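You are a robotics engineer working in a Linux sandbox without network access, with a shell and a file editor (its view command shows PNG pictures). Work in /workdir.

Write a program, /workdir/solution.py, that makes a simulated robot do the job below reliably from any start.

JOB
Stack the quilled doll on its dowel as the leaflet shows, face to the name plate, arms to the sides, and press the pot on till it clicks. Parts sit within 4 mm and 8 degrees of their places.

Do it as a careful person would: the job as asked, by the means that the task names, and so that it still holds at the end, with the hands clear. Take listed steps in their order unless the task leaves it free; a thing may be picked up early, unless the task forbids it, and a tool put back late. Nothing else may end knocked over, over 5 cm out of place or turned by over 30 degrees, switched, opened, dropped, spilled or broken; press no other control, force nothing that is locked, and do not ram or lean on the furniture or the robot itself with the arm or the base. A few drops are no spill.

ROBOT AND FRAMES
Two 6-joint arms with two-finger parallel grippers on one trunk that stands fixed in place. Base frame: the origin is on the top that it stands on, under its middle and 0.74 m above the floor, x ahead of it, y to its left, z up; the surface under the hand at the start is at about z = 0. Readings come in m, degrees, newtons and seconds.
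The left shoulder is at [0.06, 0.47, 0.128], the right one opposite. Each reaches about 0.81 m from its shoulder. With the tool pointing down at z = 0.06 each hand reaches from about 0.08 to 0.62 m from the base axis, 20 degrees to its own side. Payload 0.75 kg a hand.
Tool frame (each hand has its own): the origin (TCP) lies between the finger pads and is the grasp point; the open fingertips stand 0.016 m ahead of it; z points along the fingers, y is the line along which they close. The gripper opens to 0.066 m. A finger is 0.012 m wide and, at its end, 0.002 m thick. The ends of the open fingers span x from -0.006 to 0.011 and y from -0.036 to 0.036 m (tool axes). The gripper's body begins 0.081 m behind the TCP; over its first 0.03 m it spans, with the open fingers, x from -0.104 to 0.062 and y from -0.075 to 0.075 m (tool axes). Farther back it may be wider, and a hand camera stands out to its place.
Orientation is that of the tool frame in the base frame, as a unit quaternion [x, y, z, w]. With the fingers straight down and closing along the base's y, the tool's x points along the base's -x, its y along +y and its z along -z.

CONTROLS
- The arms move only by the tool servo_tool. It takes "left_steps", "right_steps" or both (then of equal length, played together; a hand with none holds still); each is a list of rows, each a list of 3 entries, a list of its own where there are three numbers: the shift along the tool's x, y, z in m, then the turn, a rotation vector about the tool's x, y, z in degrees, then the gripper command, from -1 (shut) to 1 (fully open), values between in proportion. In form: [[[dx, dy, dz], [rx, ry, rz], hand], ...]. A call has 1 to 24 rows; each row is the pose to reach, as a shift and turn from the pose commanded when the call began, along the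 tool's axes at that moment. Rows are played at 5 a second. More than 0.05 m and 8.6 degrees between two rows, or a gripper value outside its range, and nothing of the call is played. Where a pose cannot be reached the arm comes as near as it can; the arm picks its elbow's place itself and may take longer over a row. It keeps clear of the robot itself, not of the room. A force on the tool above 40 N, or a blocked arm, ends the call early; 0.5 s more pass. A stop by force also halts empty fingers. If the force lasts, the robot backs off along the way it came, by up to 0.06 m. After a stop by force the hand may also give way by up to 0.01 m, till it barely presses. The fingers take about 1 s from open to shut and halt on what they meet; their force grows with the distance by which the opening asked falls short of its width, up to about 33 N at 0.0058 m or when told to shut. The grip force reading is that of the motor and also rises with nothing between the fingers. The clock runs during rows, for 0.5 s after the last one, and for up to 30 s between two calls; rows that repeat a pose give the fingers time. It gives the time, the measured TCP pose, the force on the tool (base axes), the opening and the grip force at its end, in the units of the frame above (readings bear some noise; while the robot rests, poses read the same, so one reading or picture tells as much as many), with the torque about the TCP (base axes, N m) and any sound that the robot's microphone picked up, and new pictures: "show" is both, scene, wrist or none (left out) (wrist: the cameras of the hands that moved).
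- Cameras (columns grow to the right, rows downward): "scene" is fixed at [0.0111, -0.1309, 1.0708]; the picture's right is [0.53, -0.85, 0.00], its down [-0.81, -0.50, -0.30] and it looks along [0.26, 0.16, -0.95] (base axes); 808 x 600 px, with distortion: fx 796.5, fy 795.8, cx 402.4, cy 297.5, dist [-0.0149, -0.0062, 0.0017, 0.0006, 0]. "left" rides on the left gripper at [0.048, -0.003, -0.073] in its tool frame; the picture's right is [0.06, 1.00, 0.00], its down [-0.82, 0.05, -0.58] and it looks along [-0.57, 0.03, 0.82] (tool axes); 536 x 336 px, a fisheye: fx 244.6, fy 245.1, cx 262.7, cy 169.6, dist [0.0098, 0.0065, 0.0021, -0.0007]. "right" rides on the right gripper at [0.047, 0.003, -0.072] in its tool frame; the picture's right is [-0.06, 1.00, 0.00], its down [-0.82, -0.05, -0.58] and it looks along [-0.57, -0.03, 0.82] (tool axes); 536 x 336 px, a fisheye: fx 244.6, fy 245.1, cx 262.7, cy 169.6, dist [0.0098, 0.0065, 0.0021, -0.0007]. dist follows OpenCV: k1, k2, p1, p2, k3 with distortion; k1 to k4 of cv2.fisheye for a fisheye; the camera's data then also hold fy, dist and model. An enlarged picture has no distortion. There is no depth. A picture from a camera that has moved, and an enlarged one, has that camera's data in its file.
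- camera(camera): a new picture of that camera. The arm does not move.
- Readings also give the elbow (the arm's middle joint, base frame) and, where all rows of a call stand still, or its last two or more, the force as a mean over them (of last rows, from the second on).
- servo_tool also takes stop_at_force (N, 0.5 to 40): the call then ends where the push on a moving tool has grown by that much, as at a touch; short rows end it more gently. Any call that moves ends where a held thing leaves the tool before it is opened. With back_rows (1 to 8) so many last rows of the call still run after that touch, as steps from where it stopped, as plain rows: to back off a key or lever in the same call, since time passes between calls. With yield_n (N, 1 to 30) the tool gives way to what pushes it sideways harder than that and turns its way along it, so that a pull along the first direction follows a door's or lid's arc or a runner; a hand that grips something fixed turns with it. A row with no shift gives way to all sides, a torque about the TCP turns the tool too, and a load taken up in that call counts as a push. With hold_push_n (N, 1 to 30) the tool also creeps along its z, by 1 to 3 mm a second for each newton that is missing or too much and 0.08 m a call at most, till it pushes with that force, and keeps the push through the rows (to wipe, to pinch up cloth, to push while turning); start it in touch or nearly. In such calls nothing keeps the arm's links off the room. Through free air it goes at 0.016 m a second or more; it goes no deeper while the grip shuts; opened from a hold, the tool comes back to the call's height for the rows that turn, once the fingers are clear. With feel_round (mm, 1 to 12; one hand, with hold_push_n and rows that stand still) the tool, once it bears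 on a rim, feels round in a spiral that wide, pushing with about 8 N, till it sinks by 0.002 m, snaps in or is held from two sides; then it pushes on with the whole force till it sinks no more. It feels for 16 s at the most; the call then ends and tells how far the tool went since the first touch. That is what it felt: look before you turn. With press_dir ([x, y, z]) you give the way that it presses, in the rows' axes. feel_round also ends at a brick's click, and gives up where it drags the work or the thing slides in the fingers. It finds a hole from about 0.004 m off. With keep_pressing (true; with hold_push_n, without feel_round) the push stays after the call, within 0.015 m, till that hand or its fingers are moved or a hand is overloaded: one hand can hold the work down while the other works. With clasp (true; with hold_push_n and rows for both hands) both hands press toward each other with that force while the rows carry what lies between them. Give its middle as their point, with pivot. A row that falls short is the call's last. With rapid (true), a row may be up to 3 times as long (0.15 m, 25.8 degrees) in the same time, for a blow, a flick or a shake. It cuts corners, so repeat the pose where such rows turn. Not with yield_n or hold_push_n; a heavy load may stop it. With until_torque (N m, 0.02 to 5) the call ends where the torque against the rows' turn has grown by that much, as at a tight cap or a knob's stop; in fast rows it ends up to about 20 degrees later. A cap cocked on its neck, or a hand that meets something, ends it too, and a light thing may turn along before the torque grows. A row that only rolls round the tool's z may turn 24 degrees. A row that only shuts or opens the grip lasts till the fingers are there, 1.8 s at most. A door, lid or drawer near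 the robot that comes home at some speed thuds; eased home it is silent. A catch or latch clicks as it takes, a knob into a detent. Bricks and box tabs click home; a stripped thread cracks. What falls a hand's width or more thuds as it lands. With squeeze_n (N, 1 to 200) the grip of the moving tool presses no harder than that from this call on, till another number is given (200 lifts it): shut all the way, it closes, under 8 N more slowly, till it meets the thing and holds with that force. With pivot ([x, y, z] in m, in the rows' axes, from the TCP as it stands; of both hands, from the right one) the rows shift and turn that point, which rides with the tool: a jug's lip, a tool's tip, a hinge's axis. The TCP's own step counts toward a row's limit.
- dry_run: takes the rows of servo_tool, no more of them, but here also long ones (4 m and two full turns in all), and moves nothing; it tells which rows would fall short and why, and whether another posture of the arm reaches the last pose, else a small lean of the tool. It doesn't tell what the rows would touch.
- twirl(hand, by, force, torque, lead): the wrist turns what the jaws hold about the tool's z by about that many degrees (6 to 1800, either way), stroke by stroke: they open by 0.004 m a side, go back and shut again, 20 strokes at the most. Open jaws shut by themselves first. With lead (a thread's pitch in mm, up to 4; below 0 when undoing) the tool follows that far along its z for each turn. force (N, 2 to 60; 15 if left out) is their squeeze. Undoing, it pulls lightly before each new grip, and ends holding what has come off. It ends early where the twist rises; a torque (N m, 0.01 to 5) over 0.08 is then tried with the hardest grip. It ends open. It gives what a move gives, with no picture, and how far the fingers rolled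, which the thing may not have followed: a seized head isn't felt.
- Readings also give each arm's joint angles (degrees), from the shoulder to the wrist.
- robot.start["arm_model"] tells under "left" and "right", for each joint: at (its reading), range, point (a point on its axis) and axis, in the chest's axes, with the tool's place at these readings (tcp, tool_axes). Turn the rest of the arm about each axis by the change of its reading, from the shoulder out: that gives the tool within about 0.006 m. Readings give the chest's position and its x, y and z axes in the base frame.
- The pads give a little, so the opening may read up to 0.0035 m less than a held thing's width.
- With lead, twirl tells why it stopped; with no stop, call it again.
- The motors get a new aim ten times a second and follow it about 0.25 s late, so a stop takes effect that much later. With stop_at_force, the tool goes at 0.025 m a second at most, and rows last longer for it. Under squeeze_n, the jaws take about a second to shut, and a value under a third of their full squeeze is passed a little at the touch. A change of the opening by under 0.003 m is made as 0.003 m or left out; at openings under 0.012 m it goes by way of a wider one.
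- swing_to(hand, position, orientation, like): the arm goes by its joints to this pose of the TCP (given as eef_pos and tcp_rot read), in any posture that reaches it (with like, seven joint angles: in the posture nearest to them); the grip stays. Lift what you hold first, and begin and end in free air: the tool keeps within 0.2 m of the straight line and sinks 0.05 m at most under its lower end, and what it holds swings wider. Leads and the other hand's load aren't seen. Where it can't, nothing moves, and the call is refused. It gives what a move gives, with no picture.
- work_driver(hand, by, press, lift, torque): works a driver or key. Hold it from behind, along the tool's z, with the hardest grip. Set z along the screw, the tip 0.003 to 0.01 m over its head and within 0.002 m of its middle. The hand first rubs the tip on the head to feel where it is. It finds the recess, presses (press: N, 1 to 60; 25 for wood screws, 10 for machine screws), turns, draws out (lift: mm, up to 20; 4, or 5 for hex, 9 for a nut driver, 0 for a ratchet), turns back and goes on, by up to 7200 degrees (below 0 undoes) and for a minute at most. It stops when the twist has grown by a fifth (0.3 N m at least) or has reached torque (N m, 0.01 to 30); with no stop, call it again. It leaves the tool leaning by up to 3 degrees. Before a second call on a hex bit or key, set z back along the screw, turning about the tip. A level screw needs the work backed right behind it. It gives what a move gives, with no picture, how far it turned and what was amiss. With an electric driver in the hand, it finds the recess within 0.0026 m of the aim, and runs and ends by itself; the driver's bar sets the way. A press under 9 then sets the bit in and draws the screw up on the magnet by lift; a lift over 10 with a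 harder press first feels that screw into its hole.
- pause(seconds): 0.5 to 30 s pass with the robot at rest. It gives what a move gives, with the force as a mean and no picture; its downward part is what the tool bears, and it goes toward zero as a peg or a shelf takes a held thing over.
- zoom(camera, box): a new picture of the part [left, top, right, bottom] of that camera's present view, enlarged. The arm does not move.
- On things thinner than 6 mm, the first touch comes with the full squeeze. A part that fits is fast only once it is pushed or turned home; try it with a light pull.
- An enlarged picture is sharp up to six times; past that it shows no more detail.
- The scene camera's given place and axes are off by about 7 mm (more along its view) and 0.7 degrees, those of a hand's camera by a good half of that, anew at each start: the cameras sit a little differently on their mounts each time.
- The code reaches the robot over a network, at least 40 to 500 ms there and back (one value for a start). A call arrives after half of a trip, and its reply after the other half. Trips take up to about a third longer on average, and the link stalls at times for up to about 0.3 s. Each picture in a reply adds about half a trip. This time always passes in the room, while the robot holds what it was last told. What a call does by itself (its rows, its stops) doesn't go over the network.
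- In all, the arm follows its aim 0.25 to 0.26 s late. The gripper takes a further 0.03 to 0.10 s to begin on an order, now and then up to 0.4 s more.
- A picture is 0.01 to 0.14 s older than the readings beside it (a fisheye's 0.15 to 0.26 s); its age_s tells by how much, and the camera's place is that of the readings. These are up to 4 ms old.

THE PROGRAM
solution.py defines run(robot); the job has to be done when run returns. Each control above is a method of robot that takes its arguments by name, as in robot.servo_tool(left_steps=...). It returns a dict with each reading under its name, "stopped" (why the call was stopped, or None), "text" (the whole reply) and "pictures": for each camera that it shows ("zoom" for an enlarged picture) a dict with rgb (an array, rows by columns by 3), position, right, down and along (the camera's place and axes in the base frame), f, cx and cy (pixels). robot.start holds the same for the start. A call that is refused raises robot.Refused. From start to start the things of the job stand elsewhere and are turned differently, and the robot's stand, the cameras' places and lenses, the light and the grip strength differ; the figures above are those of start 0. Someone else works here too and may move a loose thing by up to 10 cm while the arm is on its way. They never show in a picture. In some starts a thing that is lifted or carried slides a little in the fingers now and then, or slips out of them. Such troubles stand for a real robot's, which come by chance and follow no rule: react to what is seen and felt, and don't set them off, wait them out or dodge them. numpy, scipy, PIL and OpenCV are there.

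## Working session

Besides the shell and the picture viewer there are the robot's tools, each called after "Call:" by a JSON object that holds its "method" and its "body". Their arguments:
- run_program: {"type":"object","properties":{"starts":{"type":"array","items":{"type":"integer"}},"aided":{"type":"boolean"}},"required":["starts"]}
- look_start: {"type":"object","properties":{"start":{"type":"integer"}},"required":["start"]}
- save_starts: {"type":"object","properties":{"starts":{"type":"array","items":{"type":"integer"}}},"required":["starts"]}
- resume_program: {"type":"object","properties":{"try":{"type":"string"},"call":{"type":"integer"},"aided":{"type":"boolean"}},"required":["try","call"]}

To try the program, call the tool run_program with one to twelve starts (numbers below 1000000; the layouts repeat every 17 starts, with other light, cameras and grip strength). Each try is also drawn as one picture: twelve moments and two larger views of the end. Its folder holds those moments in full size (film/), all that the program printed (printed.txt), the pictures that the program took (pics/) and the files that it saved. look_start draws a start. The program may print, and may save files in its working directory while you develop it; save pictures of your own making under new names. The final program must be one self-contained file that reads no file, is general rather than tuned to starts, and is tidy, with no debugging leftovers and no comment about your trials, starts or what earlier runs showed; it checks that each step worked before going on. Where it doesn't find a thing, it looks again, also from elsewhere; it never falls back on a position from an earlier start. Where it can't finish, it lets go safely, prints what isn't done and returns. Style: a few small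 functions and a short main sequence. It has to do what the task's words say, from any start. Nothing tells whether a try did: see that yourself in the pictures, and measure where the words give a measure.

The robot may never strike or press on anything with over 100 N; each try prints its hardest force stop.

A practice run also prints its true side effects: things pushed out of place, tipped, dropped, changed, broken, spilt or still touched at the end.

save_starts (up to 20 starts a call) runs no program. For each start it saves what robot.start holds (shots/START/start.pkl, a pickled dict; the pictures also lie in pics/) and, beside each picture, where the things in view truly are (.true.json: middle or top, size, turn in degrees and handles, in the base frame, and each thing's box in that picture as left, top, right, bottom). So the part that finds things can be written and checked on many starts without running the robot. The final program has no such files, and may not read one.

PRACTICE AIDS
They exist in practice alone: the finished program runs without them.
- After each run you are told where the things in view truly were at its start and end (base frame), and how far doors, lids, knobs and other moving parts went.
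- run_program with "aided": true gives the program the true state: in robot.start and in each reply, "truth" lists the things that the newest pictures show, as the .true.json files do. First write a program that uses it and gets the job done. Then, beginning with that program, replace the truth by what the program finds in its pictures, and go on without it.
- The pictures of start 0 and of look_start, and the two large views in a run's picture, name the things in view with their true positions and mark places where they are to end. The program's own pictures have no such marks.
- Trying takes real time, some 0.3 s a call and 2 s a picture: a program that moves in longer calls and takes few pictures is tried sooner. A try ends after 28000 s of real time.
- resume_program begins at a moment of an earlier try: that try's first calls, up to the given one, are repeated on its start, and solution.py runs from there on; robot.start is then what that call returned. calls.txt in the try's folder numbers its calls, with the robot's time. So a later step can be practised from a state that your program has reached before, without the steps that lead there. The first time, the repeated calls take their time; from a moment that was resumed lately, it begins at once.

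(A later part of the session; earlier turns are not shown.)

```bash
cd /workdir && cat src/a_geom.py src/b_models.py src/f_scene.py
```

```text
"""Stack the quilled doll on its dowel and press the pot on.

The hand cameras first calibrate both arms on the cork boards and map the table. Each part is
then found by fitting its shape to enlarged pictures, gripped, measured again in the fingers,
guided down the dowel and checked on its seat. Poses are 4 x 4 matrices; lengths are in metres.
"""
import re
from contextlib import suppress
from functools import cached_property
from itertools import combinations, cycle

import cv2
import numpy as np
from scipy.ndimage import percentile_filter
from scipy.optimize import least_squares
from scipy.spatial.distance import cdist
from scipy.spatial.transform import Rotation

MM = 0.001
UP = np.array([0.0, 0.0, 1.0])
DIRECTIONS = Rotation.from_euler("yz", np.c_[np.arccos(np.linspace(-1, 1, 150)), 2.4 * np.arange(150)]).apply(UP)


class Setback(Exception):
    """A step did not work and may be tried again."""


# ---------------------------------------------------------------- geometry

def unit(v):
    return v / np.maximum(np.linalg.norm(v, axis=-1, keepdims=True), 1e-12)


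def shift(p):
    """Pure translation(s)."""
    p = np.asarray(p, float)
    T = np.tile(np.eye(4), p.shape[:-1] + (1, 1))
    T[..., :3, 3] = p
    return T


def spin(rotvec):
    """Pure rotation(s) by a rotation vector in radians."""
    T = shift(np.zeros(np.shape(rotvec)))
    R = Rotation.from_rotvec(np.reshape(rotvec, (-1, 3))).as_matrix()
    T[..., :3, :3] = R.reshape(T.shape[:-2] + (3, 3))
    return T


def turn(axis, degrees):
    return spin(np.multiply.outer(np.radians(degrees), np.eye(3)["xyz".index(axis)]))


def inverse(T):
    return np.linalg.inv(T)


def origin(T):
    return T[..., :3, 3]


def apart(a, b):
    return np.linalg.norm(origin(a) - origin(b), axis=-1)


def raised(T, height):
    return shift(np.multiply.outer(height, UP)) @ T


def moved_to(T, p):
    return shift(p - origin(T)) @ T


def rotate(T, vectors):
    return vectors @ np.swapaxes(T[..., :3, :3], -1, -2)


def transform(T, points):
    return rotate(T, points) + T[..., None, :3, 3]


def rotvec_of(T):
    R = Rotation.from_matrix(T[..., :3, :3].reshape(-1, 3, 3))
    return R.as_rotvec().reshape(T.shape[:-2] + (3,))


def angle_of(T):
    return np.degrees(np.linalg.norm(rotvec_of(T), axis=-1))


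def tilt_of(T):
    return np.degrees(np.arccos(np.clip(T[..., 2, 2], -1, 1)))


def yaw_of(T):
    return np.degrees(np.arctan2(-T[..., 0, 1], T[..., 1, 1]))


def wrap(degrees, period=360):
    return (degrees + period / 2) % period - period / 2


def grid(*axes):
    """All combinations of the given values, one to a row."""
    return np.stack(np.meshgrid(*axes, indexing="ij"), -1).reshape(-1, len(axes)).astype(float)


# ---------------------------------------------------------------- shapes of the things

class Lathe:
    """A turned solid; its outside and its bore are given by (radius, height) pairs in mm."""

    def __init__(self, profile, colour, bore=None, frame=np.eye(4)):
        self.outer, self.colour, self.frame = np.array(profile) * MM, colour, frame
        self.inner = np.array(bore or [(0, profile[0][1]), (0, profile[-1][1])]) * MM
        self.corners = np.vstack([self.outer, self.inner[::-1]])
        self.sides = np.roll(self.corners, -1, 0) - self.corners
        self.normals = unit(self.sides[:, ::-1] * [1, -1])

    @staticmethod
    def swept(rz, angle):
        return np.stack([rz[:, 0] * np.cos(angle), rz[:, 0] * np.sin(angle), rz[:, 1]], -1)

    def contains(self, points):
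        x, y, z = transform(inverse(self.frame), points).T
        outer = np.interp(z, self.outer[:, 1], self.outer[:, 0], left=0, right=0)
        inner = np.interp(z, self.inner[:, 1], self.inner[:, 0])
        return (np.hypot(x, y) < outer - 0.02 * MM) & (np.hypot(x, y) > inner + 0.02 * MM)

    def rims(self, eye):
        """Points and tangents of the circles that show as edges."""
        angle = np.linspace(0, 2 * np.pi, int(20 + 2500 * self.outer[:, 0].max()), endpoint=False)
        outward = eye[0] * np.cos(angle) + eye[1] * np.sin(angle)
        facing = (self.normals[:, :1] * (outward - self.corners[:, :1])
                  + self.normals[:, 1:] * (eye[2] - self.corners[:, 1:])) > 0
        sharp = (self.normals * np.roll(self.normals, 1, 0)).sum(1) < 0.77
        shows = (facing != np.roll(facing, 1, 0)) | (facing & sharp[:, None])
        i, k = np.nonzero(shows & (self.corners[:, :1] > 0))
        return self.swept(self.corners[i], angle[k]), np.c_[-np.sin(angle[k]), np.cos(angle[k]), 0 * k]

    def flanks(self, eye):
        """Points and tangents of the straight lines where the surface curves out of sight."""
        i, rz = self.along_sides(len(self.outer) - 1, 1.2 * MM)
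        normal = self.normals[i]
        cosine = (rz[:, 0] - normal[:, 1] * (eye[2] - rz[:, 1]) / normal[:, 0]) / (np.hypot(*eye[:2]) + 1e-9)
        seen = np.repeat(np.nonzero(abs(cosine) < 1)[0], 2)
        angle = np.arctan2(eye[1], eye[0]) + np.arccos(cosine[seen]) * (-1) ** np.arange(len(seen))
        return self.swept(rz[seen], angle), self.swept(unit(self.sides[i[seen]]), angle)

    def along_sides(self, count, spacing):
        steps = np.ceil(np.linalg.norm(self.sides[:count], axis=1) / spacing).astype(int)
        i = np.repeat(np.arange(count), steps)
        share = np.concatenate([(np.arange(n) + 0.5) / n for n in steps])
        return i, self.corners[i] + self.sides[i] * share[:, None]

    def outline(self, eye):
        eye = transform(inverse(self.frame), eye)[0]
        points, tangents = map(np.vstack, zip(self.rims(eye), self.flanks(eye)))
        return transform(self.frame, points), rotate(self.frame, tangents)

    def line(self, angles, heights):
        """Points and tangents of a line on the outside."""
        points = self.swept(np.c_[np.interp(heights, self.outer[:, 1], self.outer[:, 0]), heights], angles)
        return points, unit(np.gradient(points, axis=0))

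    def surface(self, spacing):
        """Evenly spread points and normals of the outside."""
        i, rz = self.along_sides(len(self.corners), spacing / 8)
        outside = (i <= len(self.outer)) | (i == len(self.corners) - 1)
        area = np.cumsum(2 * np.pi * rz[:, 0] * spacing / 8 * outside)
        k = np.searchsorted(area, np.arange(spacing ** 2 / 2, area[-1], spacing ** 2))
        angle = np.arange(len(k)) * np.pi * (3 - 5 ** 0.5)
        return (transform(self.frame, self.swept(rz[k], angle)),
                rotate(self.frame, self.swept(self.normals[i[k]], angle)))


class Solid:
    """Lathes joined together, with further edges given as points and tangents."""

    def __init__(self, lathes, edges, depth):
        self.lathes, self.edges = lathes, edges
        self.probes = np.geomspace(0.3 * MM, depth, int(10 + 300 * depth))

    def contains(self, points):
        return np.any([lathe.contains(points) for lathe in self.lathes], axis=0)

    def hides(self, points, toward_eye):
        rays = points + self.probes[:, None, None] * toward_eye
        return self.contains(rays.reshape(-1, 3)).reshape(len(rays), -1).any(0)

    def outline(self, eye):
        """Points and tangents of the edges that are seen from `eye`."""
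        points, tangents = map(np.vstack, zip(*(lathe.outline(eye) for lathe in self.lathes), *self.edges))
        seen = ~self.hides(points, unit(eye - points))
        return points[seen], tangents[seen]


class Part(Solid):
    """A part of the doll: z runs up its hole, x to its front, the origin is where it is gripped.

    `period` is the turn after which it looks the same (0 if round); `two_sided` parts have no top;
    `markings` are lines painted on the first lathe, each as angles in degrees and heights in mm.
    """

    def __init__(self, name, lathes, period=0, two_sided=False, markings=()):
        super().__init__(lathes, [lathes[0].line(np.radians(angles), z * MM) for angles, z in markings], 0.04)
        self.name, self.period, self.two_sided = name, period, two_sided
        self.colour, body = lathes[0].colour, lathes[0].outer
        self.radius, self.below, self.above = body[:, 0].max(), -body[0, 1], body[-1, 1]
        self.spacing = MM + self.radius / 12
        surfaces = [lathe.surface(self.spacing) for lathe in lathes]
        points, normals = map(np.vstack, zip(*surfaces))
        paint = np.repeat([lathe.colour for lathe in lathes], [len(s[0]) for s in surfaces])
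        bare = ~self.contains(points + 0.1 * MM * normals)
        self.points, self.normals, self.paint = points[bare], normals[bare], paint[bare]
        self.extent = np.linalg.norm(points, axis=1).max()
        self.screened = np.array([self.hides(self.points, way) & (self.normals @ way > 0.2) for way in DIRECTIONS])


def bored(profile, colour):
    low, high = profile[0][1], profile[-1][1]
    return Lathe(profile, colour, [(4.2, low), (3.5, low + 0.8), (3.5, high - 0.8), (4.2, high)])


def coil(name, colour, diameter, height=10):
    return Part(name, [bored([(diameter / 2, -height / 2), (diameter / 2, height / 2)], colour)], two_sided=True)


def pair_of_arms():
    across = turn("x", 90)
    forearm = [(1, -2.6), (2.3, -1.6), (2.8, 0), (2.8, 23), (3.7, 25), (3.4, 28), (2, 30.3), (0.01, 31)]
    return Part("pair of arms", [
        bored([(13.5, -4.5), (13.5, 4.5)], "blue"),
        Lathe([(4.3, -24), (4.3, 24)], "blue", frame=across),
        Lathe([(2.8, -39), (2.8, 39)], "skin", frame=across),
        *(Lathe(forearm, "skin", frame=turn("z", side) @ shift([0, 40 * MM, 0]) @ turn("x", -2)) for side in (0, 180))
    ], period=180)


def doll_head():
    half = [(14, 2), (13.2, 5.8), (11.2, 9.6), (8, 13)]
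    skull = bored([(r, -z) for r, z in half[::-1]] + half, "hair")
    bun = Lathe([(6.1, 12.5), (7.2, 15.6), (4.4, 20.4)], "hair", frame=raised(turn("y", -90), -0.6 * MM))
    around = np.linspace(0, 2 * np.pi, 14, endpoint=False)
    features = [(side + 12.5 * np.cos(around), z + high * np.sin(around))
                for side, z, high in ((-25.5, 0.5, 2.1), (25.5, 0.5, 2.1), (0, -7.2, 1))]
    sides, heights = np.array([(75, -13), (77.5, -9), (74, -4), (60, 2), (42, 5.8), (30, 7.2), (15, 8.25), (0, 8.55)]).T
    z = 8.55 - 21 * np.linspace(-1, 1, 61) ** 2
    hairline = np.interp(z, heights, sides) * np.sign(np.arange(-30, 31)), z
    head = Part("head", [skull, bun], period=360, markings=[hairline, *features])
    x, y, z = head.points.T / MM
    head.paint[(abs(z) > 12.9) | (abs(np.degrees(np.arctan2(y, x))) < np.interp(z, heights, sides))] = "skin"
    return head


def water_pot():
    outside = [(9, -12.5), (13.5, -8.5), (15.5, -3.8), (15.5, 4.3), (12.3, 9.5), (7.3, 12.5), (7.3, 14.5), (10.5, 18.5)]
    inside = [(4, -12.5), (3.2, -11.7), (3.2, 0), (0, 0), (0, 8.8), (6, 8.8), (6, 15.3), (9, 18.5)]
    pot = Part("pot", [Lathe(outside, "clay", inside)], markings=[(np.arange(0, 360, 4), np.full(90, -3.6))])
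    pot.paint[abs(pot.points[:, 2] + 1.6 * MM) < 2 * MM] = "pale"
    return pot


BODICE = Part("bodice", [bored([(11.5, -15), (13.5, -2), (13.5, 5)], "blue")])
ARMS, HEAD, POT = pair_of_arms(), doll_head(), water_pot()
LEAFLET_ORDER = [
    coil("red skirt coil", "red", 56), coil("yellow skirt coil", "yellow", 51),
    coil("teal skirt coil", "teal", 46), coil("orange skirt coil", "orange", 41),
    coil("purple skirt coil", "purple", 36), coil("pink skirt coil", "pink", 31),
    coil("belt", "green", 22), BODICE, ARMS, coil("necklace", "gold", 17, 9), HEAD,
    coil("head pad", "white", 23, 9), POT]

BASE_HALF, BASE_TOP, DOWEL_TOP = 48 * MM, 22 * MM, 179 * MM
DOLL_FOOT = 24 * MM


def seat_height(part):
    """Height of the part's origin in the finished doll."""
    under = LEAFLET_ORDER[:LEAFLET_ORDER.index(part)]
    return DOLL_FOOT + sum(p.below + p.above for p in under) + part.below


class StandOutline:
    """The edges of the stand and of the parts on it, as seen from one place; x points to the name plate."""

    def __init__(self, stacked, eye):
        top = DOWEL_TOP / MM
        lathes = [Lathe([(3, 120), (3, top - 3), (1.4, top)], "wood")]
        for part in stacked:
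            lathes.append(Lathe(part.lathes[0].outer / MM, part.colour, frame=shift(seat_height(part) * UP)))
        ledges, edges = [(BASE_HALF - 0.2 * MM, BASE_TOP - 0.8 * MM), (50 * MM, 7.5 * MM), (50 * MM, 0.5 * MM)], []
        for side in turn("z", [0, 90, 180, 270]):
            x, z = max(ledges, key=lambda ledge: (ledge[0] - eye @ side[:3, 0]) / (eye[2] - ledge[1]))
            points = transform(side, grid([x], np.linspace(-0.9 * x, 0.9 * x, 30), [z]))
            edges.append((points, np.tile(side[:3, 1], (len(points), 1))))
        self.edges = Solid(lathes, edges, 0.15).outline(eye)

    def outline(self, _eye):
        return self.edges


# ---------------------------------------------------------------- the table and what is on it

PIXEL = 1.5 * MM
PLAN = np.stack(np.meshgrid(np.arange(-0.08, 0.75, PIXEL), np.arange(-0.6, 0.56, PIXEL), 12 * MM), -1)[:, :, 0]
WORK_AREA = (abs(PLAN[..., 1]) < 0.53) & (PLAN[..., 0] > np.where(abs(PLAN[..., 1]) < 0.33, -0.04, 0.06))
NEAR_TABLE = grid(np.arange(0, 0.32, 0.005), np.arange(-0.5, 0.5, 0.005), [0])[None]


def plan_view(views):
    """The table from straight above: the median of what the views show of each spot."""
    greens = [view.colours_at(PLAN[::8, ::8])[..., 1] + 0.001 for view in views]
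    usual = np.nanmedian(greens + [np.full_like(greens[0], TABLE_RGB[1])], axis=0)
    strips = []
    for strip in np.array_split(PLAN, 8):
        layers = np.sort([view.colours_at(strip) * np.nanmedian(usual / green) for view, green in zip(views, greens)], axis=0)
        strips.append(np.take_along_axis(layers, np.isfinite(layers).sum(0)[None] // 2, 0)[0])
    return np.vstack([np.where(np.isnan(strip), np.float32(TABLE_RGB), strip) for strip in strips])


def find_shapes(score, shapes, least):
    """Poses, best first, where a map of the table is high inside one of the blocks and low around it."""
    count = int((np.linalg.norm(shapes[0].half[:2]) + shapes[0].rounding) / PIXEL)
    steps, responses, poses = np.arange(-count - 10, count + 11) * PIXEL, [], []
    for shape in shapes:
        gap = shape.distance(grid(steps, steps, [0])).reshape(len(steps), -1).T
        inside, around = gap <= 0, (gap > 2 * PIXEL) & (gap < 9 * PIXEL)
        responses.append(cv2.filter2D(np.float32(score), -1, inside / inside.sum() - around / around.sum()))
    response = np.max(responses, axis=0)
    while response.max() > least and len(poses) < 3:
        u, v = cv2.minMaxLoc(response)[3]
        poses.append(shift(PLAN[v, u] * [1, 1, 0]) @ shapes[np.argmax([r[v, u] for r in responses])].pose)
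        cv2.circle(response, (u, v), int(1.3 * count) + 3, 0, -1)
    return poses


class Block:
    """A box that stands on its pose's origin, widened all round by `rounding`."""

    def __init__(self, pose, size, rounding=0.0):
        self.pose, self.half, self.rounding = pose, np.array(size) / 2, rounding

    def distance(self, points):
        x, y, z = np.moveaxis(abs(transform(inverse(self.pose), points) - self.half * UP) - self.half, -1, 0)
        beside = np.hypot(np.maximum(x, 0), np.maximum(y, 0)) - self.rounding
        return np.hypot(np.maximum(beside, 0), np.maximum(z, 0))


def post(place, height, radius):
    return Block(shift([*place[:2], 0]), (0, 0, height), radius)


def rectangles(length, width, yaws):
    return [Block(turn("z", yaw), (length, width, 0)) for yaw in yaws]


def hand_block(pose):
    return Block(pose @ shift(-0.25 * UP), (0.1, 0.05, 0.27), 0.06)


def blocks_of(part, pose):
    return [Block(pose @ lathe.frame @ shift(lathe.outer[0, 1] * UP), (0, 0, np.ptp(lathe.outer[:, 1])),
                  lathe.outer[:, 0].max() + 2 * MM) for lathe in part.lathes]


class Scene:
    """Where the stand, the leaflet, the boards and the parts are."""

    def __init__(self, arms):
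        self.arms, self.stacked, self.loose = arms, [], {}
        self.leaflet, self.boards, self.stand = None, [], turn("z", 180)
        self.sides = cycle((turn("z", [180, 120, 240, 60, 300]) @ turn("y", 30))[:, :3, 2])  # to look from

    def map(self, views):
        plan = plan_view(views)
        paper = np.clip(5 * (plan.min(2) - 0.55), 0, 1) * (plan[..., 0] > 0.94 * plan[..., 1])
        ahead = cv2.dilate(paper, np.ones((1, 12)), anchor=(11, 0))
        feet = find_shapes(paper - np.roll(ahead, 10, 1), rectangles(0.015, 0.42, range(-24, 25, 2)), 0.15)
        if not feet or not self.map_stand(plan):
            raise Setback("the stand or the leaflet cannot be found")
        self.leaflet = feet[0] @ shift([-0.008, 0, 0])
        self.boards = find_shapes(colour_map(plan, "cork"), rectangles(0.21, 0.19, range(0, 180, 3)), 0.4)
        plan = self.plan_without_leaflet(views)
        self.loose = {part: self.spots(plan, part) for part in LEAFLET_ORDER[len(self.stacked):]}

    def map_stand(self, plan):
        stands = find_shapes(colour_map(plan, "wood"), rectangles(0.096, 0.096, range(0, 90, 3)), 0.3)
        if stands:
            self.stand = stands[0] @ turn("z", 90 * round(yaw_of(inverse(stands[0]) @ self.stand) / 90))
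        return bool(stands)

    def plan_without_leaflet(self, views):
        sheet = grid([0], np.linspace(-0.215, 0.215, 20), np.linspace(0, 0.31, 20))
        for view in views:
            view.hide(np.vstack(transform(self.leaflet @ turn("y", [29, 34]), sheet)))
        return plan_view(views)

    def spots(self, plan, part):
        """Likely places of a part in a plan view, away from the robot, the stand and the leaflet."""
        x, y, _ = np.moveaxis(transform(inverse(self.leaflet), PLAN), -1, 0)
        free = ((x < 0) | (abs(y) > 0.215) & (x < 0.2)) & WORK_AREA
        for block in self.robot_blocks() + [Block(self.stand, (0.09, 0.09, 1))]:
            free &= block.distance(PLAN) > 12 * MM
        score = colour_map(plan, "dark" if part is HEAD else part.colour, 2 * part.radius / PIXEL) * free
        return [self.rested(part, pose) for pose in find_shapes(score, [post((0, 0), 0, part.radius)], 0.2)]

    def rested(self, part, pose):
        """A measured pose, put right in height if the part lies on the table or on a board."""
        points = transform(pose, part.points)
        feet = (points if tilt_of(pose) > 4 else origin(pose)[None]) * [1, 1, 0]
        on_board = np.any([block.distance(feet) == 0 for block in self.board_blocks(-4 * MM)], axis=0)
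        gap = (points[:, 2] - BOARD_TOP * on_board).min()
        return raised(pose, -gap) if gap < 3 * MM else pose

    def note(self, part, pose):
        """Record where a part has been seen; gives its pose, set level if it is nearly so."""
        if tilt_of(pose) < 4:
            pose = moved_to(turn("z", yaw_of(pose)), origin(pose))
        self.loose[part] = [self.rested(part, pose)]
        return pose

    def seat(self, part):
        return raised(self.stand, seat_height(part))

    @property
    def pot_is_fast(self):
        return max(arm.pot_sound for arm in self.arms)[1] in ("click", "snap")

    def at_dowel(self, pose, within):
        return np.linalg.norm((origin(pose) - origin(self.stand))[:2]) < within

    def is_threaded(self, part, pose, within=3 * MM):
        """Whether the dowel is in the part's hole."""
        depth = run_of(part) - (origin(pose) - origin(self.seat(part)))[2]
        return (part is POT and self.pot_is_fast
                or self.at_dowel(pose, within) and depth > 3 * MM and abs(wrap(tilt_of(pose), 180)) < 10)

    def clearance(self, pose):
        """How far a hand or part must rise to be clear of the things around it."""
        height = origin(pose)[2]
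        return max(0.04, DOWEL_TOP + 0.03 - height) if self.at_dowel(pose, 0.045) else 0.04 * (height < 0.06)

    def board_blocks(self, margin):
        return [Block(board, (0.21 + 2 * margin, 0.19 + 2 * margin, BOARD_TOP)) for board in self.boards]

    def robot_blocks(self):
        return ([post((0, 0), 0.12, 0.06), post((0, 0), 1.2, 0.035)]
                + [post(arm.shoulder, height, radius) for arm in self.arms for height, radius in ((0.08, 0.115), (0.2, 0.07))])

    def other(self, arm):
        return next(other for other in self.arms if other is not arm)

    def obstacles(self, arm, but=None):
        """Everything, save one part, that an arm could run into while the other arm is at home."""
        blocks = self.robot_blocks() + self.board_blocks(MM)
        blocks += [Block(shift(-UP), (9, 9, 1)), Block(shift([0, -1.125, 0]), (9, 1, 1)), hand_block(self.other(arm).home),
                   Block(self.stand, (0.102, 0.102, BASE_TOP)), post(origin(self.stand), DOWEL_TOP, 3 * MM),
                   Block(self.leaflet @ turn("y", 28) @ shift([0.09, 0, 0]), (0.18, 0.425, 0.31)),
                   Block(self.leaflet @ shift([0.72, 0, 0]), (1, 9, 1)), Block(self.leaflet @ shift([0.58, 0, 0.33]), (1, 9, 1))]
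        for part in self.stacked:
            blocks += blocks_of(part, self.seat(part))
        for part, poses in self.loose.items():
            if poses and part not in (but, arm.part):
                blocks += blocks_of(part, poses[0]) + blocks_of(part, raised(poses[0], 3 * MM))[:1]
        return blocks
```

```bash
cd /workdir && cat src/d_arm.py src/e_calib.py; cat dev/off.py; cat dev/debug.py
```

```text
# ---------------------------------------------------------------- the arms

UPPER_ARM, FOREARM, HAND_LENGTH = np.array([0.06, 0, 0.3]), 0.3, 0.2
JOINT_RANGE = np.array([(-150, -98, 25, -160, 18, -168), (150, 66, 170, 160, 121, 168)])  # with margins
SAG = np.array([0, 0.55, 0.7, 0, 0, 0])  # degrees that the joints hang below their command
PLAY = np.array([0.26, 0.44, 0.46, 0.1, 0.1, 0.1])  # and that friction holds them back
OPEN = 66 * MM
BEARING = 14  # newtons; a downward push beyond this is more than friction
WIDE = 1.4  # the least enlargement used


def tool_pose(shoulder, joints):
    q = np.moveaxis(joints, -1, 0)
    return (shift(shoulder) @ turn("z", q[0]) @ turn("y", q[1]) @ shift(UPPER_ARM) @ turn("y", q[2])
            @ shift(FOREARM * UP) @ turn("z", q[3]) @ turn("y", q[4]) @ turn("z", q[5]) @ shift(HAND_LENGTH * UP))


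def joint_angles(shoulder, T):
    """Joint angles for tool pose(s); a pose beyond reach gives a stretched arm."""
    x, y, z = np.moveaxis(origin(T) - HAND_LENGTH * T[..., :3, 2] - shoulder, -1, 0)
    upper, span = np.linalg.norm(UPPER_ARM), np.sqrt(x * x + y * y + z * z)
    rise, fall = (np.degrees(np.arccos(np.clip((a * a + span * span - b * b) / (2 * a * span), -1, 1)))
                  for a, b in ((upper, FOREARM), (FOREARM, upper)))
    swing, lean = np.degrees([np.arctan2(y, x), np.arctan2(np.hypot(x, y), z)])
    crank = np.degrees(np.arctan2(UPPER_ARM[0], UPPER_ARM[2]))
    W = turn("y", -lean - fall) @ turn("z", -swing) @ T
    twist, roll = np.degrees([np.arctan2(W[..., 1, 2], W[..., 0, 2]), np.arctan2(W[..., 2, 1], -W[..., 2, 0])])
    return np.stack([swing, lean - rise - crank, rise + fall + crank, twist, tilt_of(W), roll], -1)


def elbow_places(shoulder, joints):
    """The bend at the top of the upper arm, and the elbow joint."""
    upper_arm = shift(shoulder) @ turn("z", joints[..., 0]) @ turn("y", joints[..., 1])
    return transform(upper_arm, np.array([UPPER_ARM * UP, UPPER_ARM]))


def hand_turn(heading, tilt):
    """Fingers down, the camera's side toward the heading and raised by the tilt."""
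    return turn("z", heading) @ turn("y", np.negative(tilt)) @ turn("x", 180)


class Arm:
    """An arm with its gripper and camera. Joint angles are as read; poses are the true ones."""

    def __init__(self, robot, side):
        self.robot, self.side, self.sign = robot, side, 1 if side == "left" else -1
        self.shoulder = np.array([0.06, 0.47 * self.sign, 0.128])
        self.home = shift([0.27, 0.42 * self.sign, 0.25]) @ hand_turn(180, 0)
        self.offsets, self.tool = np.zeros(6), np.eye(4)  # errors of the joints and of the fingers' place
        self.slack = np.zeros(6)  # how far friction holds each joint back at present
        self.opening, self.part, self.hold = OPEN, None, None  # `hold` is the held part's pose in the hand
        self.pot_sound = 0, ""  # when the pot was last heard in this hand, and what it was
        self.read(robot.start)
        self.lens = robot.start["pictures"][side]
        self.mount = self.stated_mount = inverse(self.pose) @ camera_pose(self.lens)
        self.gain = TABLE_RGB / table_colour(self.lens["rgb"][:120, 150:390])

    def read(self, reply, at_rest=False):
        turned = spin(Rotation.from_quat(reply[f"{self.side}_tcp_rot"]).as_rotvec())
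        self.joints = joint_angles(self.shoulder, shift(reply[f"{self.side}_eef_pos"]) @ turned)
        self.width, self.push = reply[f"{self.side}_width"], reply[f"{self.side}_wrist_force"][2]
        self.reply, self.at_rest = reply, at_rest
        for sound in re.findall("click|snap|pop", reply["text"].partition("heard:")[2]) * (self.part is POT):
            self.pot_sound = reply["time_s"], sound

    def call(self, control, **arguments):
        try:
            return getattr(self.robot, control)(**arguments)
        except self.robot.Refused as refusal:
            raise Setback(f"the robot refused: {refusal}") from refusal

    def pose_at(self, joints):
        return tool_pose(self.shoulder, joints + self.offsets) @ self.tool

    def joints_for(self, poses):
        return joint_angles(self.shoulder, poses @ inverse(self.tool)) - self.offsets

    @property
    def pose(self):
        return self.pose_at(self.joints)

    @property
    def load(self):
        """The pose of the part held."""
        return self.pose @ self.hold

    @property
    def is_home(self):
        return apart(self.pose, self.home) < 0.03

    @property
    def is_empty(self):
        """Whether the fingers have shut on nothing thicker than the dowel."""
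        return self.width < 7 * MM

    def check_grip(self):
        if self.is_empty:
            raise Setback(f"the {self.part.name} is not in the fingers")

    def servo(self, steps, **options):
        grip = float(2 * self.opening / OPEN - 1)
        rows = [[origin(T).tolist(), np.degrees(rotvec_of(T)).tolist(), grip] for T in steps]
        self.read(self.call("servo_tool", **{f"{self.side}_steps": rows}, **options))

    def follow(self, path, **options):
        """Play up to 24 rows of joint angles, shifted so as to make up for the joints' friction."""
        path = np.array([self.joints, *path]) - SAG + self.slack
        poses, nudged = tool_pose(self.shoulder, path), tool_pose(self.shoulder, path[:, None] + 0.001 * np.eye(6))
        leads = np.zeros((len(path), 3))
        for row in range(1, len(path)):
            J = np.c_[origin(nudged[row]) - origin(poses[row]), rotvec_of(nudged[row] @ inverse(poses[row]))].T / 0.001
            lost, redo = np.zeros(6), np.linalg.pinv(J)[:, :3] @ J[:3]
            for _ in range(12):
                lost = np.clip(self.slack + path[row] - path[row - 1] + redo @ lost, -PLAY, PLAY) - self.slack
            self.slack = self.slack + lost
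            leads[row:] += J[:3] @ lost
        self.servo((inverse(poses[0]) @ shift(leads) @ poses)[1:], **options)
        if self.reply["stopped"]:
            self.slack = np.minimum(SAG, PLAY)
            raise Setback(f"the {self.side} arm {self.reply['stopped']}")

    def swing(self, *stations):
        """Go by the joints through the given sets of joint angles."""
        rows = [self.joints]
        for joints in stations:
            poses = self.pose_at(np.linspace(rows[-1], joints, 21))
            steps = inverse(poses[:-1]) @ poses[1:]
            count = 20 * max(np.linalg.norm(origin(steps), axis=1).max() / 0.028, angle_of(steps).max() / 7.5)
            rows.extend(np.linspace(rows[-1], joints, int(count) + 2)[1:])
        for first in range(0, len(rows) - 1, 23):
            self.follow(rows[first:first + 24])

    def line(self, pose, stride=0.025, **options):
        """Go straight to a pose; a turn too small for the wrist to follow is left out."""
        start = self.pose
        way, twist = origin(pose) - origin(start), rotvec_of(pose @ inverse(start))
        twist *= np.linalg.norm(twist) > 0.015
        count = min(int(max(np.linalg.norm(way) / stride, np.linalg.norm(twist) / 0.1)) + 1, 24)
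        share = np.linspace(0, 1, count + 1)[1:, None]
        self.follow(self.joints_for(moved_to(spin(share * twist) @ start, origin(start) + share * way)), **options)

    def glide(self, pose, stretch=0.02):
        """Go straight to a pose, correcting the way after each stretch; false if the hand bears on something."""
        start = self.pose
        for place in np.linspace(origin(start), origin(pose), int(apart(start, pose) / stretch) + 2)[1:]:
            self.line(moved_to(pose, place), stretch / 3)
            if self.push > BEARING and place[2] < origin(start)[2]:
                return False
        return True

    def settle(self, pose, tolerance=(MM, MM, MM)):
        """Go straight to a pose and correct what the soft joints leave over."""
        for _ in range(8):
            self.line(pose, 0.01)
            if np.linalg.norm((origin(pose) - origin(self.pose)) / tolerance) < 1 or self.push > BEARING:
                break
        if apart(pose, self.pose) > 5 * MM:
            raise Setback(f"the {self.side} hand is held back")

    def creep(self, step, until):
        """Aim straight up or down in small steps till a condition holds."""
        start = self.pose
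        for _ in range(25):
            if until():
                break
            self.line(raised(start, (origin(self.pose) - origin(start))[2] + step))

    def set_opening(self, opening, **options):
        self.opening = min(opening, OPEN)
        self.servo([np.eye(4)] * 2, **options)

    def photograph(self, zoom=WIDE, middle=(268, 168)):
        if not self.at_rest:
            self.read(self.call("pause", seconds=0.5), at_rest=True)
        half = np.array([268, 168]) / zoom
        middle = np.clip(middle, half, [536, 336] - half)
        box = np.r_[middle - half, middle + half].astype(int).tolist()
        return self.view_of(self.call("zoom", camera=self.side, box=box)["pictures"]["zoom"])

    def look_at(self, point, span):
        """An enlarged view of about `span` metres around a point."""
        x, y, z = transform(inverse(self.pose @ self.mount), point)[0]
        off_axis = np.arctan2(np.hypot(x, y), z) * unit(np.array([x, y]))
        zoom = 536 / self.lens["f"] * np.linalg.norm([x, y, z]) / span
        return self.photograph(np.clip(zoom, WIDE, 6), [self.lens["cx"], self.lens["cy"]] + self.lens["f"] * off_axis)

    def true_camera(self, stated):
        return self.pose_at(joint_angles(self.shoulder, stated @ inverse(self.stated_mount))) @ self.mount

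    def view_of(self, picture):
        view = View(picture, self.true_camera(camera_pose(picture)), self.gain)
        for side in (-1, 1):
            view.hide(transform(view.pose @ inverse(self.mount), (FINGER + [0, self.width / 2, 0]) * [1, side, 1]))
        return view

    def without_load(self, view):
        for lathe in self.part.lathes if self.part else []:
            view.hide(transform(self.load, lathe.surface(1.5 * MM)[0]))
        return view


# ---------------------------------------------------------------- calibration

BOARD_TOP = 8 * MM
TIP_CORNERS = np.array([(6.2 * MM, -OPEN / 2, 16 * MM), (6.2 * MM, OPEN / 2, 16 * MM)])


def fingertip_rays(arm, views):
    """Lines of sight to the corners of the open fingertips, which stay dark in every view."""
    light = np.percentile([view.picture["rgb"][..., 1] for view in views], 80, axis=0)
    dark = cv2.resize(light, None, fx=4, fy=4) < 0.62 * np.percentile(light, 65)
    dark = cv2.morphologyEx(np.uint8(dark), cv2.MORPH_OPEN, np.ones((3, 3)))
    borders = cv2.findContours(dark, cv2.RETR_EXTERNAL, cv2.CHAIN_APPROX_NONE)[0]
    rays = views[0].own_rays((np.vstack([b for b in borders if cv2.contourArea(b) > dark.size / 80])[:, 0] - 1.5) / 4)
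    x, y, z = rotate(arm.stated_mount, rays).T
    return rays[[np.argmax((x - 0.5 * abs(y)) / z - 9 * (y * side < 0)) for side in (-1, 1)]]


def cork_mask(view):
    cork = np.uint8(colour_map(cv2.blur(view.rgb, (5, 5)), "cork") > 0.3)
    return cv2.erode(cv2.morphologyEx(cork, cv2.MORPH_OPEN, np.ones((21, 21))), np.ones((7, 7)))


def cork_specks(view):
    """Pixels and descriptions of the specks in the cork."""
    finder = cv2.SIFT_create(1200, contrastThreshold=0.004)
    specks, looks = finder.detectAndCompute(view.picture["rgb"][..., 0].copy(), cork_mask(view))
    return np.reshape([speck.pt for speck in specks], (-1, 2)) - 0.25, looks


def cork_matches(views):
    """Specks that show in two views: the numbers of the views, and the rays in their cameras."""
    uv, looks = zip(*map(cork_specks, views))
    numbers, rays = [], []
    for a, b in combinations([i for i in range(len(views)) if len(uv[i]) > 20], 2):
        near = cdist(views[a].on_level(uv[a], BOARD_TOP), views[b].on_level(uv[b], BOARD_TOP)) < 0.08
        rivals = cv2.BFMatcher().knnMatch(looks[a], looks[b], 2, mask=np.uint8(near))
        pairs = np.array([(uv[a][m[0].queryIdx], uv[b][m[0].trainIdx])
                          for m in rivals if len(m) == 2 and m[0].distance < 0.8 * m[1].distance])
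        if len(pairs) >= 12:
            pairs = pairs[cv2.findHomography(pairs[:, 0], pairs[:, 1], cv2.RANSAC, 1.2)[1].ravel() > 0]
        if len(pairs) >= 12:
            pairs = pairs[::len(pairs) // 30 + 1]
            numbers += [(a, b)] * len(pairs)
            rays.append(np.stack([views[a].own_rays(pairs[:, 0]), views[b].own_rays(pairs[:, 1])], 1))
    if len(rays) < len(views) / 2:
        raise Setback("too little of the cork boards is in view to calibrate the arms")
    return np.array(numbers), np.vstack(rays)


def calibrate(table_views, finger_views):
    """Set the joint offsets and camera mounts for which all views agree; both are given by arm."""
    arms = list(table_views)
    numbers, rays = cork_matches([view for arm in arms for view in table_views[arm]])
    tips = {arm: fingertip_rays(arm, finger_views[arm]) for arm in arms}
    stated = {arm: np.array([camera_pose(view.picture) for view in table_views[arm]]) for arm in arms}

    def misfit(errors):
        for arm, error in zip(arms, errors.reshape(2, -1)):
            arm.offsets = error[:6] * [1.5, 1.5, 1.5, 3, 3, 3]
            arm.mount = arm.stated_mount @ shift(error[6:9] * [3, 3, 7] * MM) @ spin(0.005 * error[9:12])
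            arm.tool = shift(1.5 * MM * error[12:])
        cameras = np.vstack([arm.true_camera(stated[arm]) for arm in arms])[numbers]
        eye, ray = origin(cameras), rotate(cameras, rays[..., None, :])[..., 0, :]
        specks = eye + ray * (BOARD_TOP - eye[..., 2:]) / ray[..., 2:]
        corners = np.ravel([unit(transform(inverse(arm.mount), TIP_CORNERS)) - tips[arm] for arm in arms])
        return np.r_[np.diff(specks[..., :2], axis=1).ravel() / MM, np.tile(np.r_[corners * 400, errors / 2], 20)]

    rough = least_squares(misfit, np.zeros(30), loss="soft_l1", max_nfev=30).x
    if np.median(abs(misfit(least_squares(misfit, rough, loss="cauchy", max_nfev=15).x))) > 1:
        misfit(np.zeros(30))
        raise Setback("the pictures of the cork boards do not agree")


import sys,glob; sys.path[:0]=['/workdir']
exec(compile(''.join(open(f).read() for f in sorted(glob.glob('/workdir/src/*.py'))+['/workdir/dev/logtools.py']),'all','exec'))
from mont import mont
class Fake: pass
def load_survey(run):
    d=f'/workdir/runs/{run}/'
    if not os.path.exists(d+'survey.pkl'):
        L=pickle.load(open(d+'log.pkl','rb')); out={'start':L[0][1]}; TH={}
        for t,r in L:
            if isinstance(r,dict): TH.update(things(r))
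        out['start']['truth']=list(TH.values())
        for s in('left','right'): out[s]=[r['pictures']['zoom'] for t,r in L if t=='survey'+s]
        pickle.dump(out,open(d+'survey.pkl','wb'))
    out=pickle.load(open(d+'survey.pkl','rb')); r=Fake(); r.start=out['start']
    return {Arm(r,s):out[s] for s in('left','right')},things(r.start)
def bgr(rgb): return np.clip(np.nan_to_num(rgb)[:,:,::-1]*255,0,255).astype(np.uint8).copy()
def calibrated(run,verbose=False):
    shots,TH=load_survey(run); out=pickle.load(open(f'/workdir/runs/{run}/survey.pkl','rb')); f=f'/workdir/runs/{run}/cal.pkl'
    for a in shots: a.gain=TABLE_RGB/table_colour(np.array([a.view_of(p).colours_at(NEAR_TABLE) for p in shots[a]]))*a.gain
    if verbose or not os.path.exists(f):
        calibrate({a:[a.view_of(p) for p in shots[a]+out.get(a.side+'cork',[])] for a in shots},{a:[a.view_of(p) for p in out.get(a.side+'tips',shots[a])] for a in shots})
        pickle.dump([(a.offsets,a.mount) for a in shots],open(f,'wb'))
    for a,c in zip(shots,pickle.load(open(f,'rb'))): a.offsets,a.mount=c
    return list(shots),[a.view_of(p) for a in shots for p in shots[a]],TH

def records(path):
    with open(path,'rb') as f:
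        while True:
            try: yield pickle.load(f)
            except EOFError: return
def fits(pattern,kind='part',want=lambda call,a:True):
    for d in sorted(glob.glob('/workdir/runs/'+pattern)):
        if not os.path.exists(d+'/fits.pkl'): continue
        for call,k,p,pose,gain,clear,a in records(d+'/fits.pkl'):
            if k!=kind or not want(call,a): continue
            p['rgb']=cv2.imdecode(p['rgb'],1)[:,:,::-1]; v=View(p,pose,gain); v.clear=np.float32(cv2.imdecode(clear,0))
            yield d.split('/')[-1].replace('start','')+':%d'%call,v,a
def fmt(T): return '(%.1f %.1f %.1f) t%.1f y%.1f' % (*(origin(T) * 1000), tilt_of(T), yaw_of(T))
def drawn(view,shape,T,size=536,crop=True,label='',gamma=1):
    uv=view.project(transform(T,shape.outline(origin(inverse(T)@view.pose))[0]))
    c=(uv.max(0)+uv.min(0))/2 if crop else np.array([268,268]); h=np.ptp(uv,axis=0).max()*.62 if crop else 268; k=size/2/h
    im=cv2.warpAffine(bgr((view.rgb*(0.6+0.4*view.clear[...,None]))**gamma),np.array([[k,0,size/2-k*c[0]],[0,k,size/2-k*c[1]]]),(size,size),flags=cv2.INTER_CUBIC)
    for u in (uv-c)*k+size/2: cv2.circle(im,tuple(np.int32(np.clip(u,-999,9999)*16)),14,(0,255,0),-1,cv2.LINE_AA,4)
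    cv2.putText(im,label,(2,size-6),0,.45,(0,0,0),3); cv2.putText(im,label,(2,size-6),0,.45,(0,255,255),1)
    return im
def scene_at(run,n):
    st=pickle.load(open('/workdir/runs/%s/state_%02d.pkl'%(run,n),'rb')); arms=[object.__new__(Arm) for _ in 'lr']
    for a,d in zip(arms,st['arms']): a.pot_sound=0,''; vars(a).update(d)
    scene=Scene(arms); vars(scene).update(st['rest']); scene.stacked=LEAFLET_ORDER[:st['n']]; scene.loose={LEAFLET_ORDER[i]:l for i,l in st['loose'].items()}
    return scene


import traceback
DBG = {'t0': time.time(), 'TH': {}, 'calls': 0, 'scene': None, 'ims': [], 'fits': []}
def bgr(rgb): return np.clip(np.nan_to_num(rgb)[:, :, ::-1] * 255, 0, 255).astype(np.uint8).copy()
def fmt(T): return '(%.1f %.1f %.1f) t%.1f y%.1f' % (*(origin(T) * 1000), tilt_of(T), yaw_of(T))
def tru(name):
    t = DBG['TH'].get(name); return '' if not t else '%s t%s y%.0f' % (np.round(np.array(t['centre']) * 1000).astype(int), t['tilt'], wrap(t['yaw'] - 90))
def overlay(view, shape, T, tag):
    im = bgr(view.rgb * (0.7 + 0.3 * view.clear[..., None]) + 0.12 * (1 - view.clear[..., None]) * [1, 0, 0])
    if T is not None:
        for u in view.project(transform(T, shape.outline(origin(inverse(T) @ view.pose))[0])): cv2.circle(im, tuple(np.int32(np.clip(u, -999, 9999) * 16)), 16, (0, 255, 0), -1, cv2.LINE_AA, 4)
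    cv2.imwrite('o_%04d_%s.jpg' % (DBG['calls'], tag.replace(' ', '_')), im)
def keepfit(kind, view, *a):
    p = dict(view.picture); p['rgb'] = cv2.imencode('.jpg', p['rgb'][:, :, ::-1], [1, 96, cv2.IMWRITE_JPEG_SAMPLING_FACTOR, cv2.IMWRITE_JPEG_SAMPLING_FACTOR_444])[1]
    with open('fits.pkl', 'ab') as f: pickle.dump((DBG['calls'], kind, p, view.pose, (view.shades ** 2).mean((0, 1), dtype=float) / view.picture['rgb'].mean((0, 1)), cv2.imencode('.png', np.uint8(view.clear))[1], a), f)
def hook(name, after=None, owner=None):
    f = getattr(owner, name) if owner else globals().get(name)
    if f is None: return
    def g(*a, **k):
        try: r = f(*a, **k)
        except Setback as e:
            if not getattr(e, 'told', 0): log(DBG['calls'], '!!', name, e, DBG.pop('fit', '')); e.told = 1
            if name == 'sight_stand': overlay(*DBG['stand'][:3], 'FAIL stand'); keepfit('stand', a[1], len(a[0].stacked), a[0].stand, None)
            if name == 'locate': overlay(a[0], None, None, 'FAIL ' + a[1].name); keepfit('part', a[0], LEAFLET_ORDER.index(a[1]), a[2], None, DBG['TH'].get(TRUE[a[1]]), caller())
            raise
        if after: after(r, *a, **k)
        return r
    setattr(owner, name, g) if owner else globals().__setitem__(name, g)
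def caller(): return [f.name for f in traceback.extract_stack() if f.name not in ('g', '_loc', 'identify', 'caller')][-1]
def _loc(r, view, part, guess, *a, **k):
    who = caller(); keepfit('part', view, LEAFLET_ORDER.index(part), guess, r, DBG['TH'].get(TRUE[part]), who)
    overlay(view, part, r, who + ' ' + part.name); log(DBG['calls'], ' ', who, fmt(r), 'share %.2f fit %s' % (fit_edges(view, part, r, (2,))[1].mean(), DBG.pop('fit', '')), tru(TRUE[part]))
def _fit(r, scene, view): DBG['stand'] = (view, StandOutline(scene.stacked, origin(inverse(r[0]) @ view.pose)), *r); DBG['fit'] = [round(float(r[1].mean()), 2), fmt(r[0])]
def _stand(r, scene, arm, *a):
    view, shape, T, share = DBG['stand']; DBG.pop('fit'); overlay(view, shape, T, 'stand'); keepfit('stand', view, len(scene.stacked), T); log(DBG['calls'], '  stand', fmt(scene.stand), 'tilt %.1f share %.2f' % (tilt_of(T), share.mean()), tru('doll stand'))
def _map(r, scene, views):
    DBG['scene'] = scene; cv2.imwrite('o_%04d_plan.jpg' % DBG['calls'], bgr(plan_view(views)))
    log(DBG['calls'], 'map leaflet', fmt(scene.leaflet), 'stand', fmt(scene.stand), {p.colour: [(origin(T)[:2] * 1000).astype(int).tolist() for T in l] for p, l in scene.loose.items()})
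def _cal(r, views, *a):
    for arm in views: log('cal', arm.offsets.round(1), (origin(inverse(arm.stated_mount) @ arm.mount) * 1000).round(1), (origin(arm.tool) * 1000).round(1))
def _plan(r, scene, part, pose, *a):
    g = r[1]; log(DBG['calls'], 'PLAN', part.name, 'pick %.2f' % pick_cost(scene, r[0], part, (pose @ g)[None])[0], r[0].side, 'tilt %.0f' % np.degrees(np.arctan2(g[2, 0], -g[2, 2])), 'heading %.0f' % wrap(yaw_of(g) + 180), r[0].joints_for(pose @ g).round())
    with open('scenes.pkl', 'ab') as f: pickle.dump((LEAFLET_ORDER.index(part), pose, scene.stand, scene.leaflet, scene.boards, {LEAFLET_ORDER.index(p): l for p, l in scene.loose.items()}), f)
def _line(r, arm, pose, *a, **k):
    if VERBOSE: log(DBG['calls'], '     line z%.1f err' % (origin(pose)[2] * 1000), ((origin(arm.pose) - origin(pose)) * 1000).round(1), 'F', arm.reply[arm.side + '_wrist_force'], arm.width)
hook('locate', _loc); hook('fit_stand', _fit); hook('sight_stand', _stand); hook('map', _map, Scene); hook('calibrate', _cal); hook('plan_grip', _plan); hook('line', _line, Arm)
hook('measure_hold', lambda r, arm: log('      hold', (origin(arm.hold) * 1000).round(1), 'axis', np.degrees(np.arcsin(arm.hold[:2, 2])).round(1), 'w', arm.width, arm.reply[arm.side + '_gripper_force']))
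hook('ranked_fits', lambda r, *a: DBG.setdefault('fit', []).append(round(float(r[0][0]), 2))); hook('enter_tip', lambda r, sc, arm: sc.is_threaded(arm.part, arm.load) or log('!! MISSED TIP', fmt(inverse(sc.stand) @ arm.load))); hook("is_seated", lambda r, sc, arm, p, **k: log('  SEATED' if r else '!! NOT SEATED', p.name, *[(((origin(T) - origin(sc.seat(p))) * 1000).round(1).tolist(), float(difference(p, sc.seat(p), T).round(1))) for T in sc.loose[p][:1]], 't=%d' % (time.time() - DBG['t0'])))
for _n in ('find_stand', 'free_hands', 'examine', 'take_hold', 'find_part', 'guide_down', 'let_go', 'thread_on', 'find_name_plate', 'travel', 'go_and_face', 'set_down', 'add_part', 'check_seated', 'press_home'): hook(_n)
VERBOSE = True; MAXCALLS = 1300; RESUME = None
def dump_state(scene):
    st = dict(arms=[{k: v for k, v in vars(a).items() if k not in ('robot', 'reply')} for a in scene.arms], n=len(scene.stacked), loose={LEAFLET_ORDER.index(p): l for p, l in scene.loose.items()}, rest={k: getattr(scene, k) for k in ('leaflet', 'boards', 'stand')}, calls=DBG['calls'])
    for a in st['arms']: a['lens'] = {k: v for k, v in a['lens'].items() if k != 'rgb'}
    pickle.dump(st, open('state_%02d.pkl' % len(scene.stacked), 'wb')); log(DBG['calls'], 'STATE', len(scene.stacked))
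_add = add_part
def add_part(scene, part): dump_state(scene); _add(scene, part)
def resumed(robot):
    st = pickle.loads(RESUME); arms = [object.__new__(Arm) for _ in 'lr']
    for a, d in zip(arms, st['arms']): a.pot_sound = 0, ''; vars(a).update(d); a.robot = robot; a.read(robot.start)
    scene = DBG['scene'] = Scene(arms); vars(scene).update(st['rest']); scene.stacked = LEAFLET_ORDER[:st['n']]; scene.loose = {LEAFLET_ORDER[i]: l for i, l in st['loose'].items()}
    DBG['calls'] = st['calls']; build_doll(scene); go_home(scene)
_run = run
def run(robot):
    class Spy:
        def __getattr__(s, name):
            f = getattr(robot, name)
            if name in ('start', 'Refused'): return f
            def g(**k):
                if DBG['calls'] > MAXCALLS: raise KeyboardInterrupt
                r = f(**k); DBG['calls'] += 1; new = things(r); held = [TRUE[a.part] for a in DBG['scene'].arms if a.part] if DBG['scene'] else []
                for n, x in new.items():
                    o = DBG['TH'].get(n)
                    if o and n not in held and np.linalg.norm(np.subtract(x['centre'], o['centre'])) > 0.0025: log(DBG['calls'], '## MOVED', n, o['centre'], x['centre'], x['tilt'])
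                    if o and n not in held and n in ('doll stand', 'pair of arms', 'doll head') and x['centre'][2] > 0.08 and abs(wrap(x['yaw'] - o['yaw'])) > 0.5: log(DBG['calls'], '## TURNED', n, o['yaw'], x['yaw'])
                DBG['TH'].update(new)
                extra = [l for l in r['text'].split('\n') if not l.startswith(('left_', 'right_', 'time_s', 'chest', 'head pan', 'stops so far')) and 'joints allow' not in l and name != 'zoom']
                if extra: log(DBG['calls'], '   TEXT', extra)
                return r
            return g
    DBG['TH'].update(things(robot.start)); t = time.time()
    try: (resumed if RESUME else _run)(Spy())
    except (Exception, KeyboardInterrupt): log(traceback.format_exc()[-1500:]); print('EXC')
    import resource; log('real time %.0f cpu %.0f mem %d' % (time.time() - t, time.process_time(), resource.getrusage(0).ru_maxrss / 1000))
```

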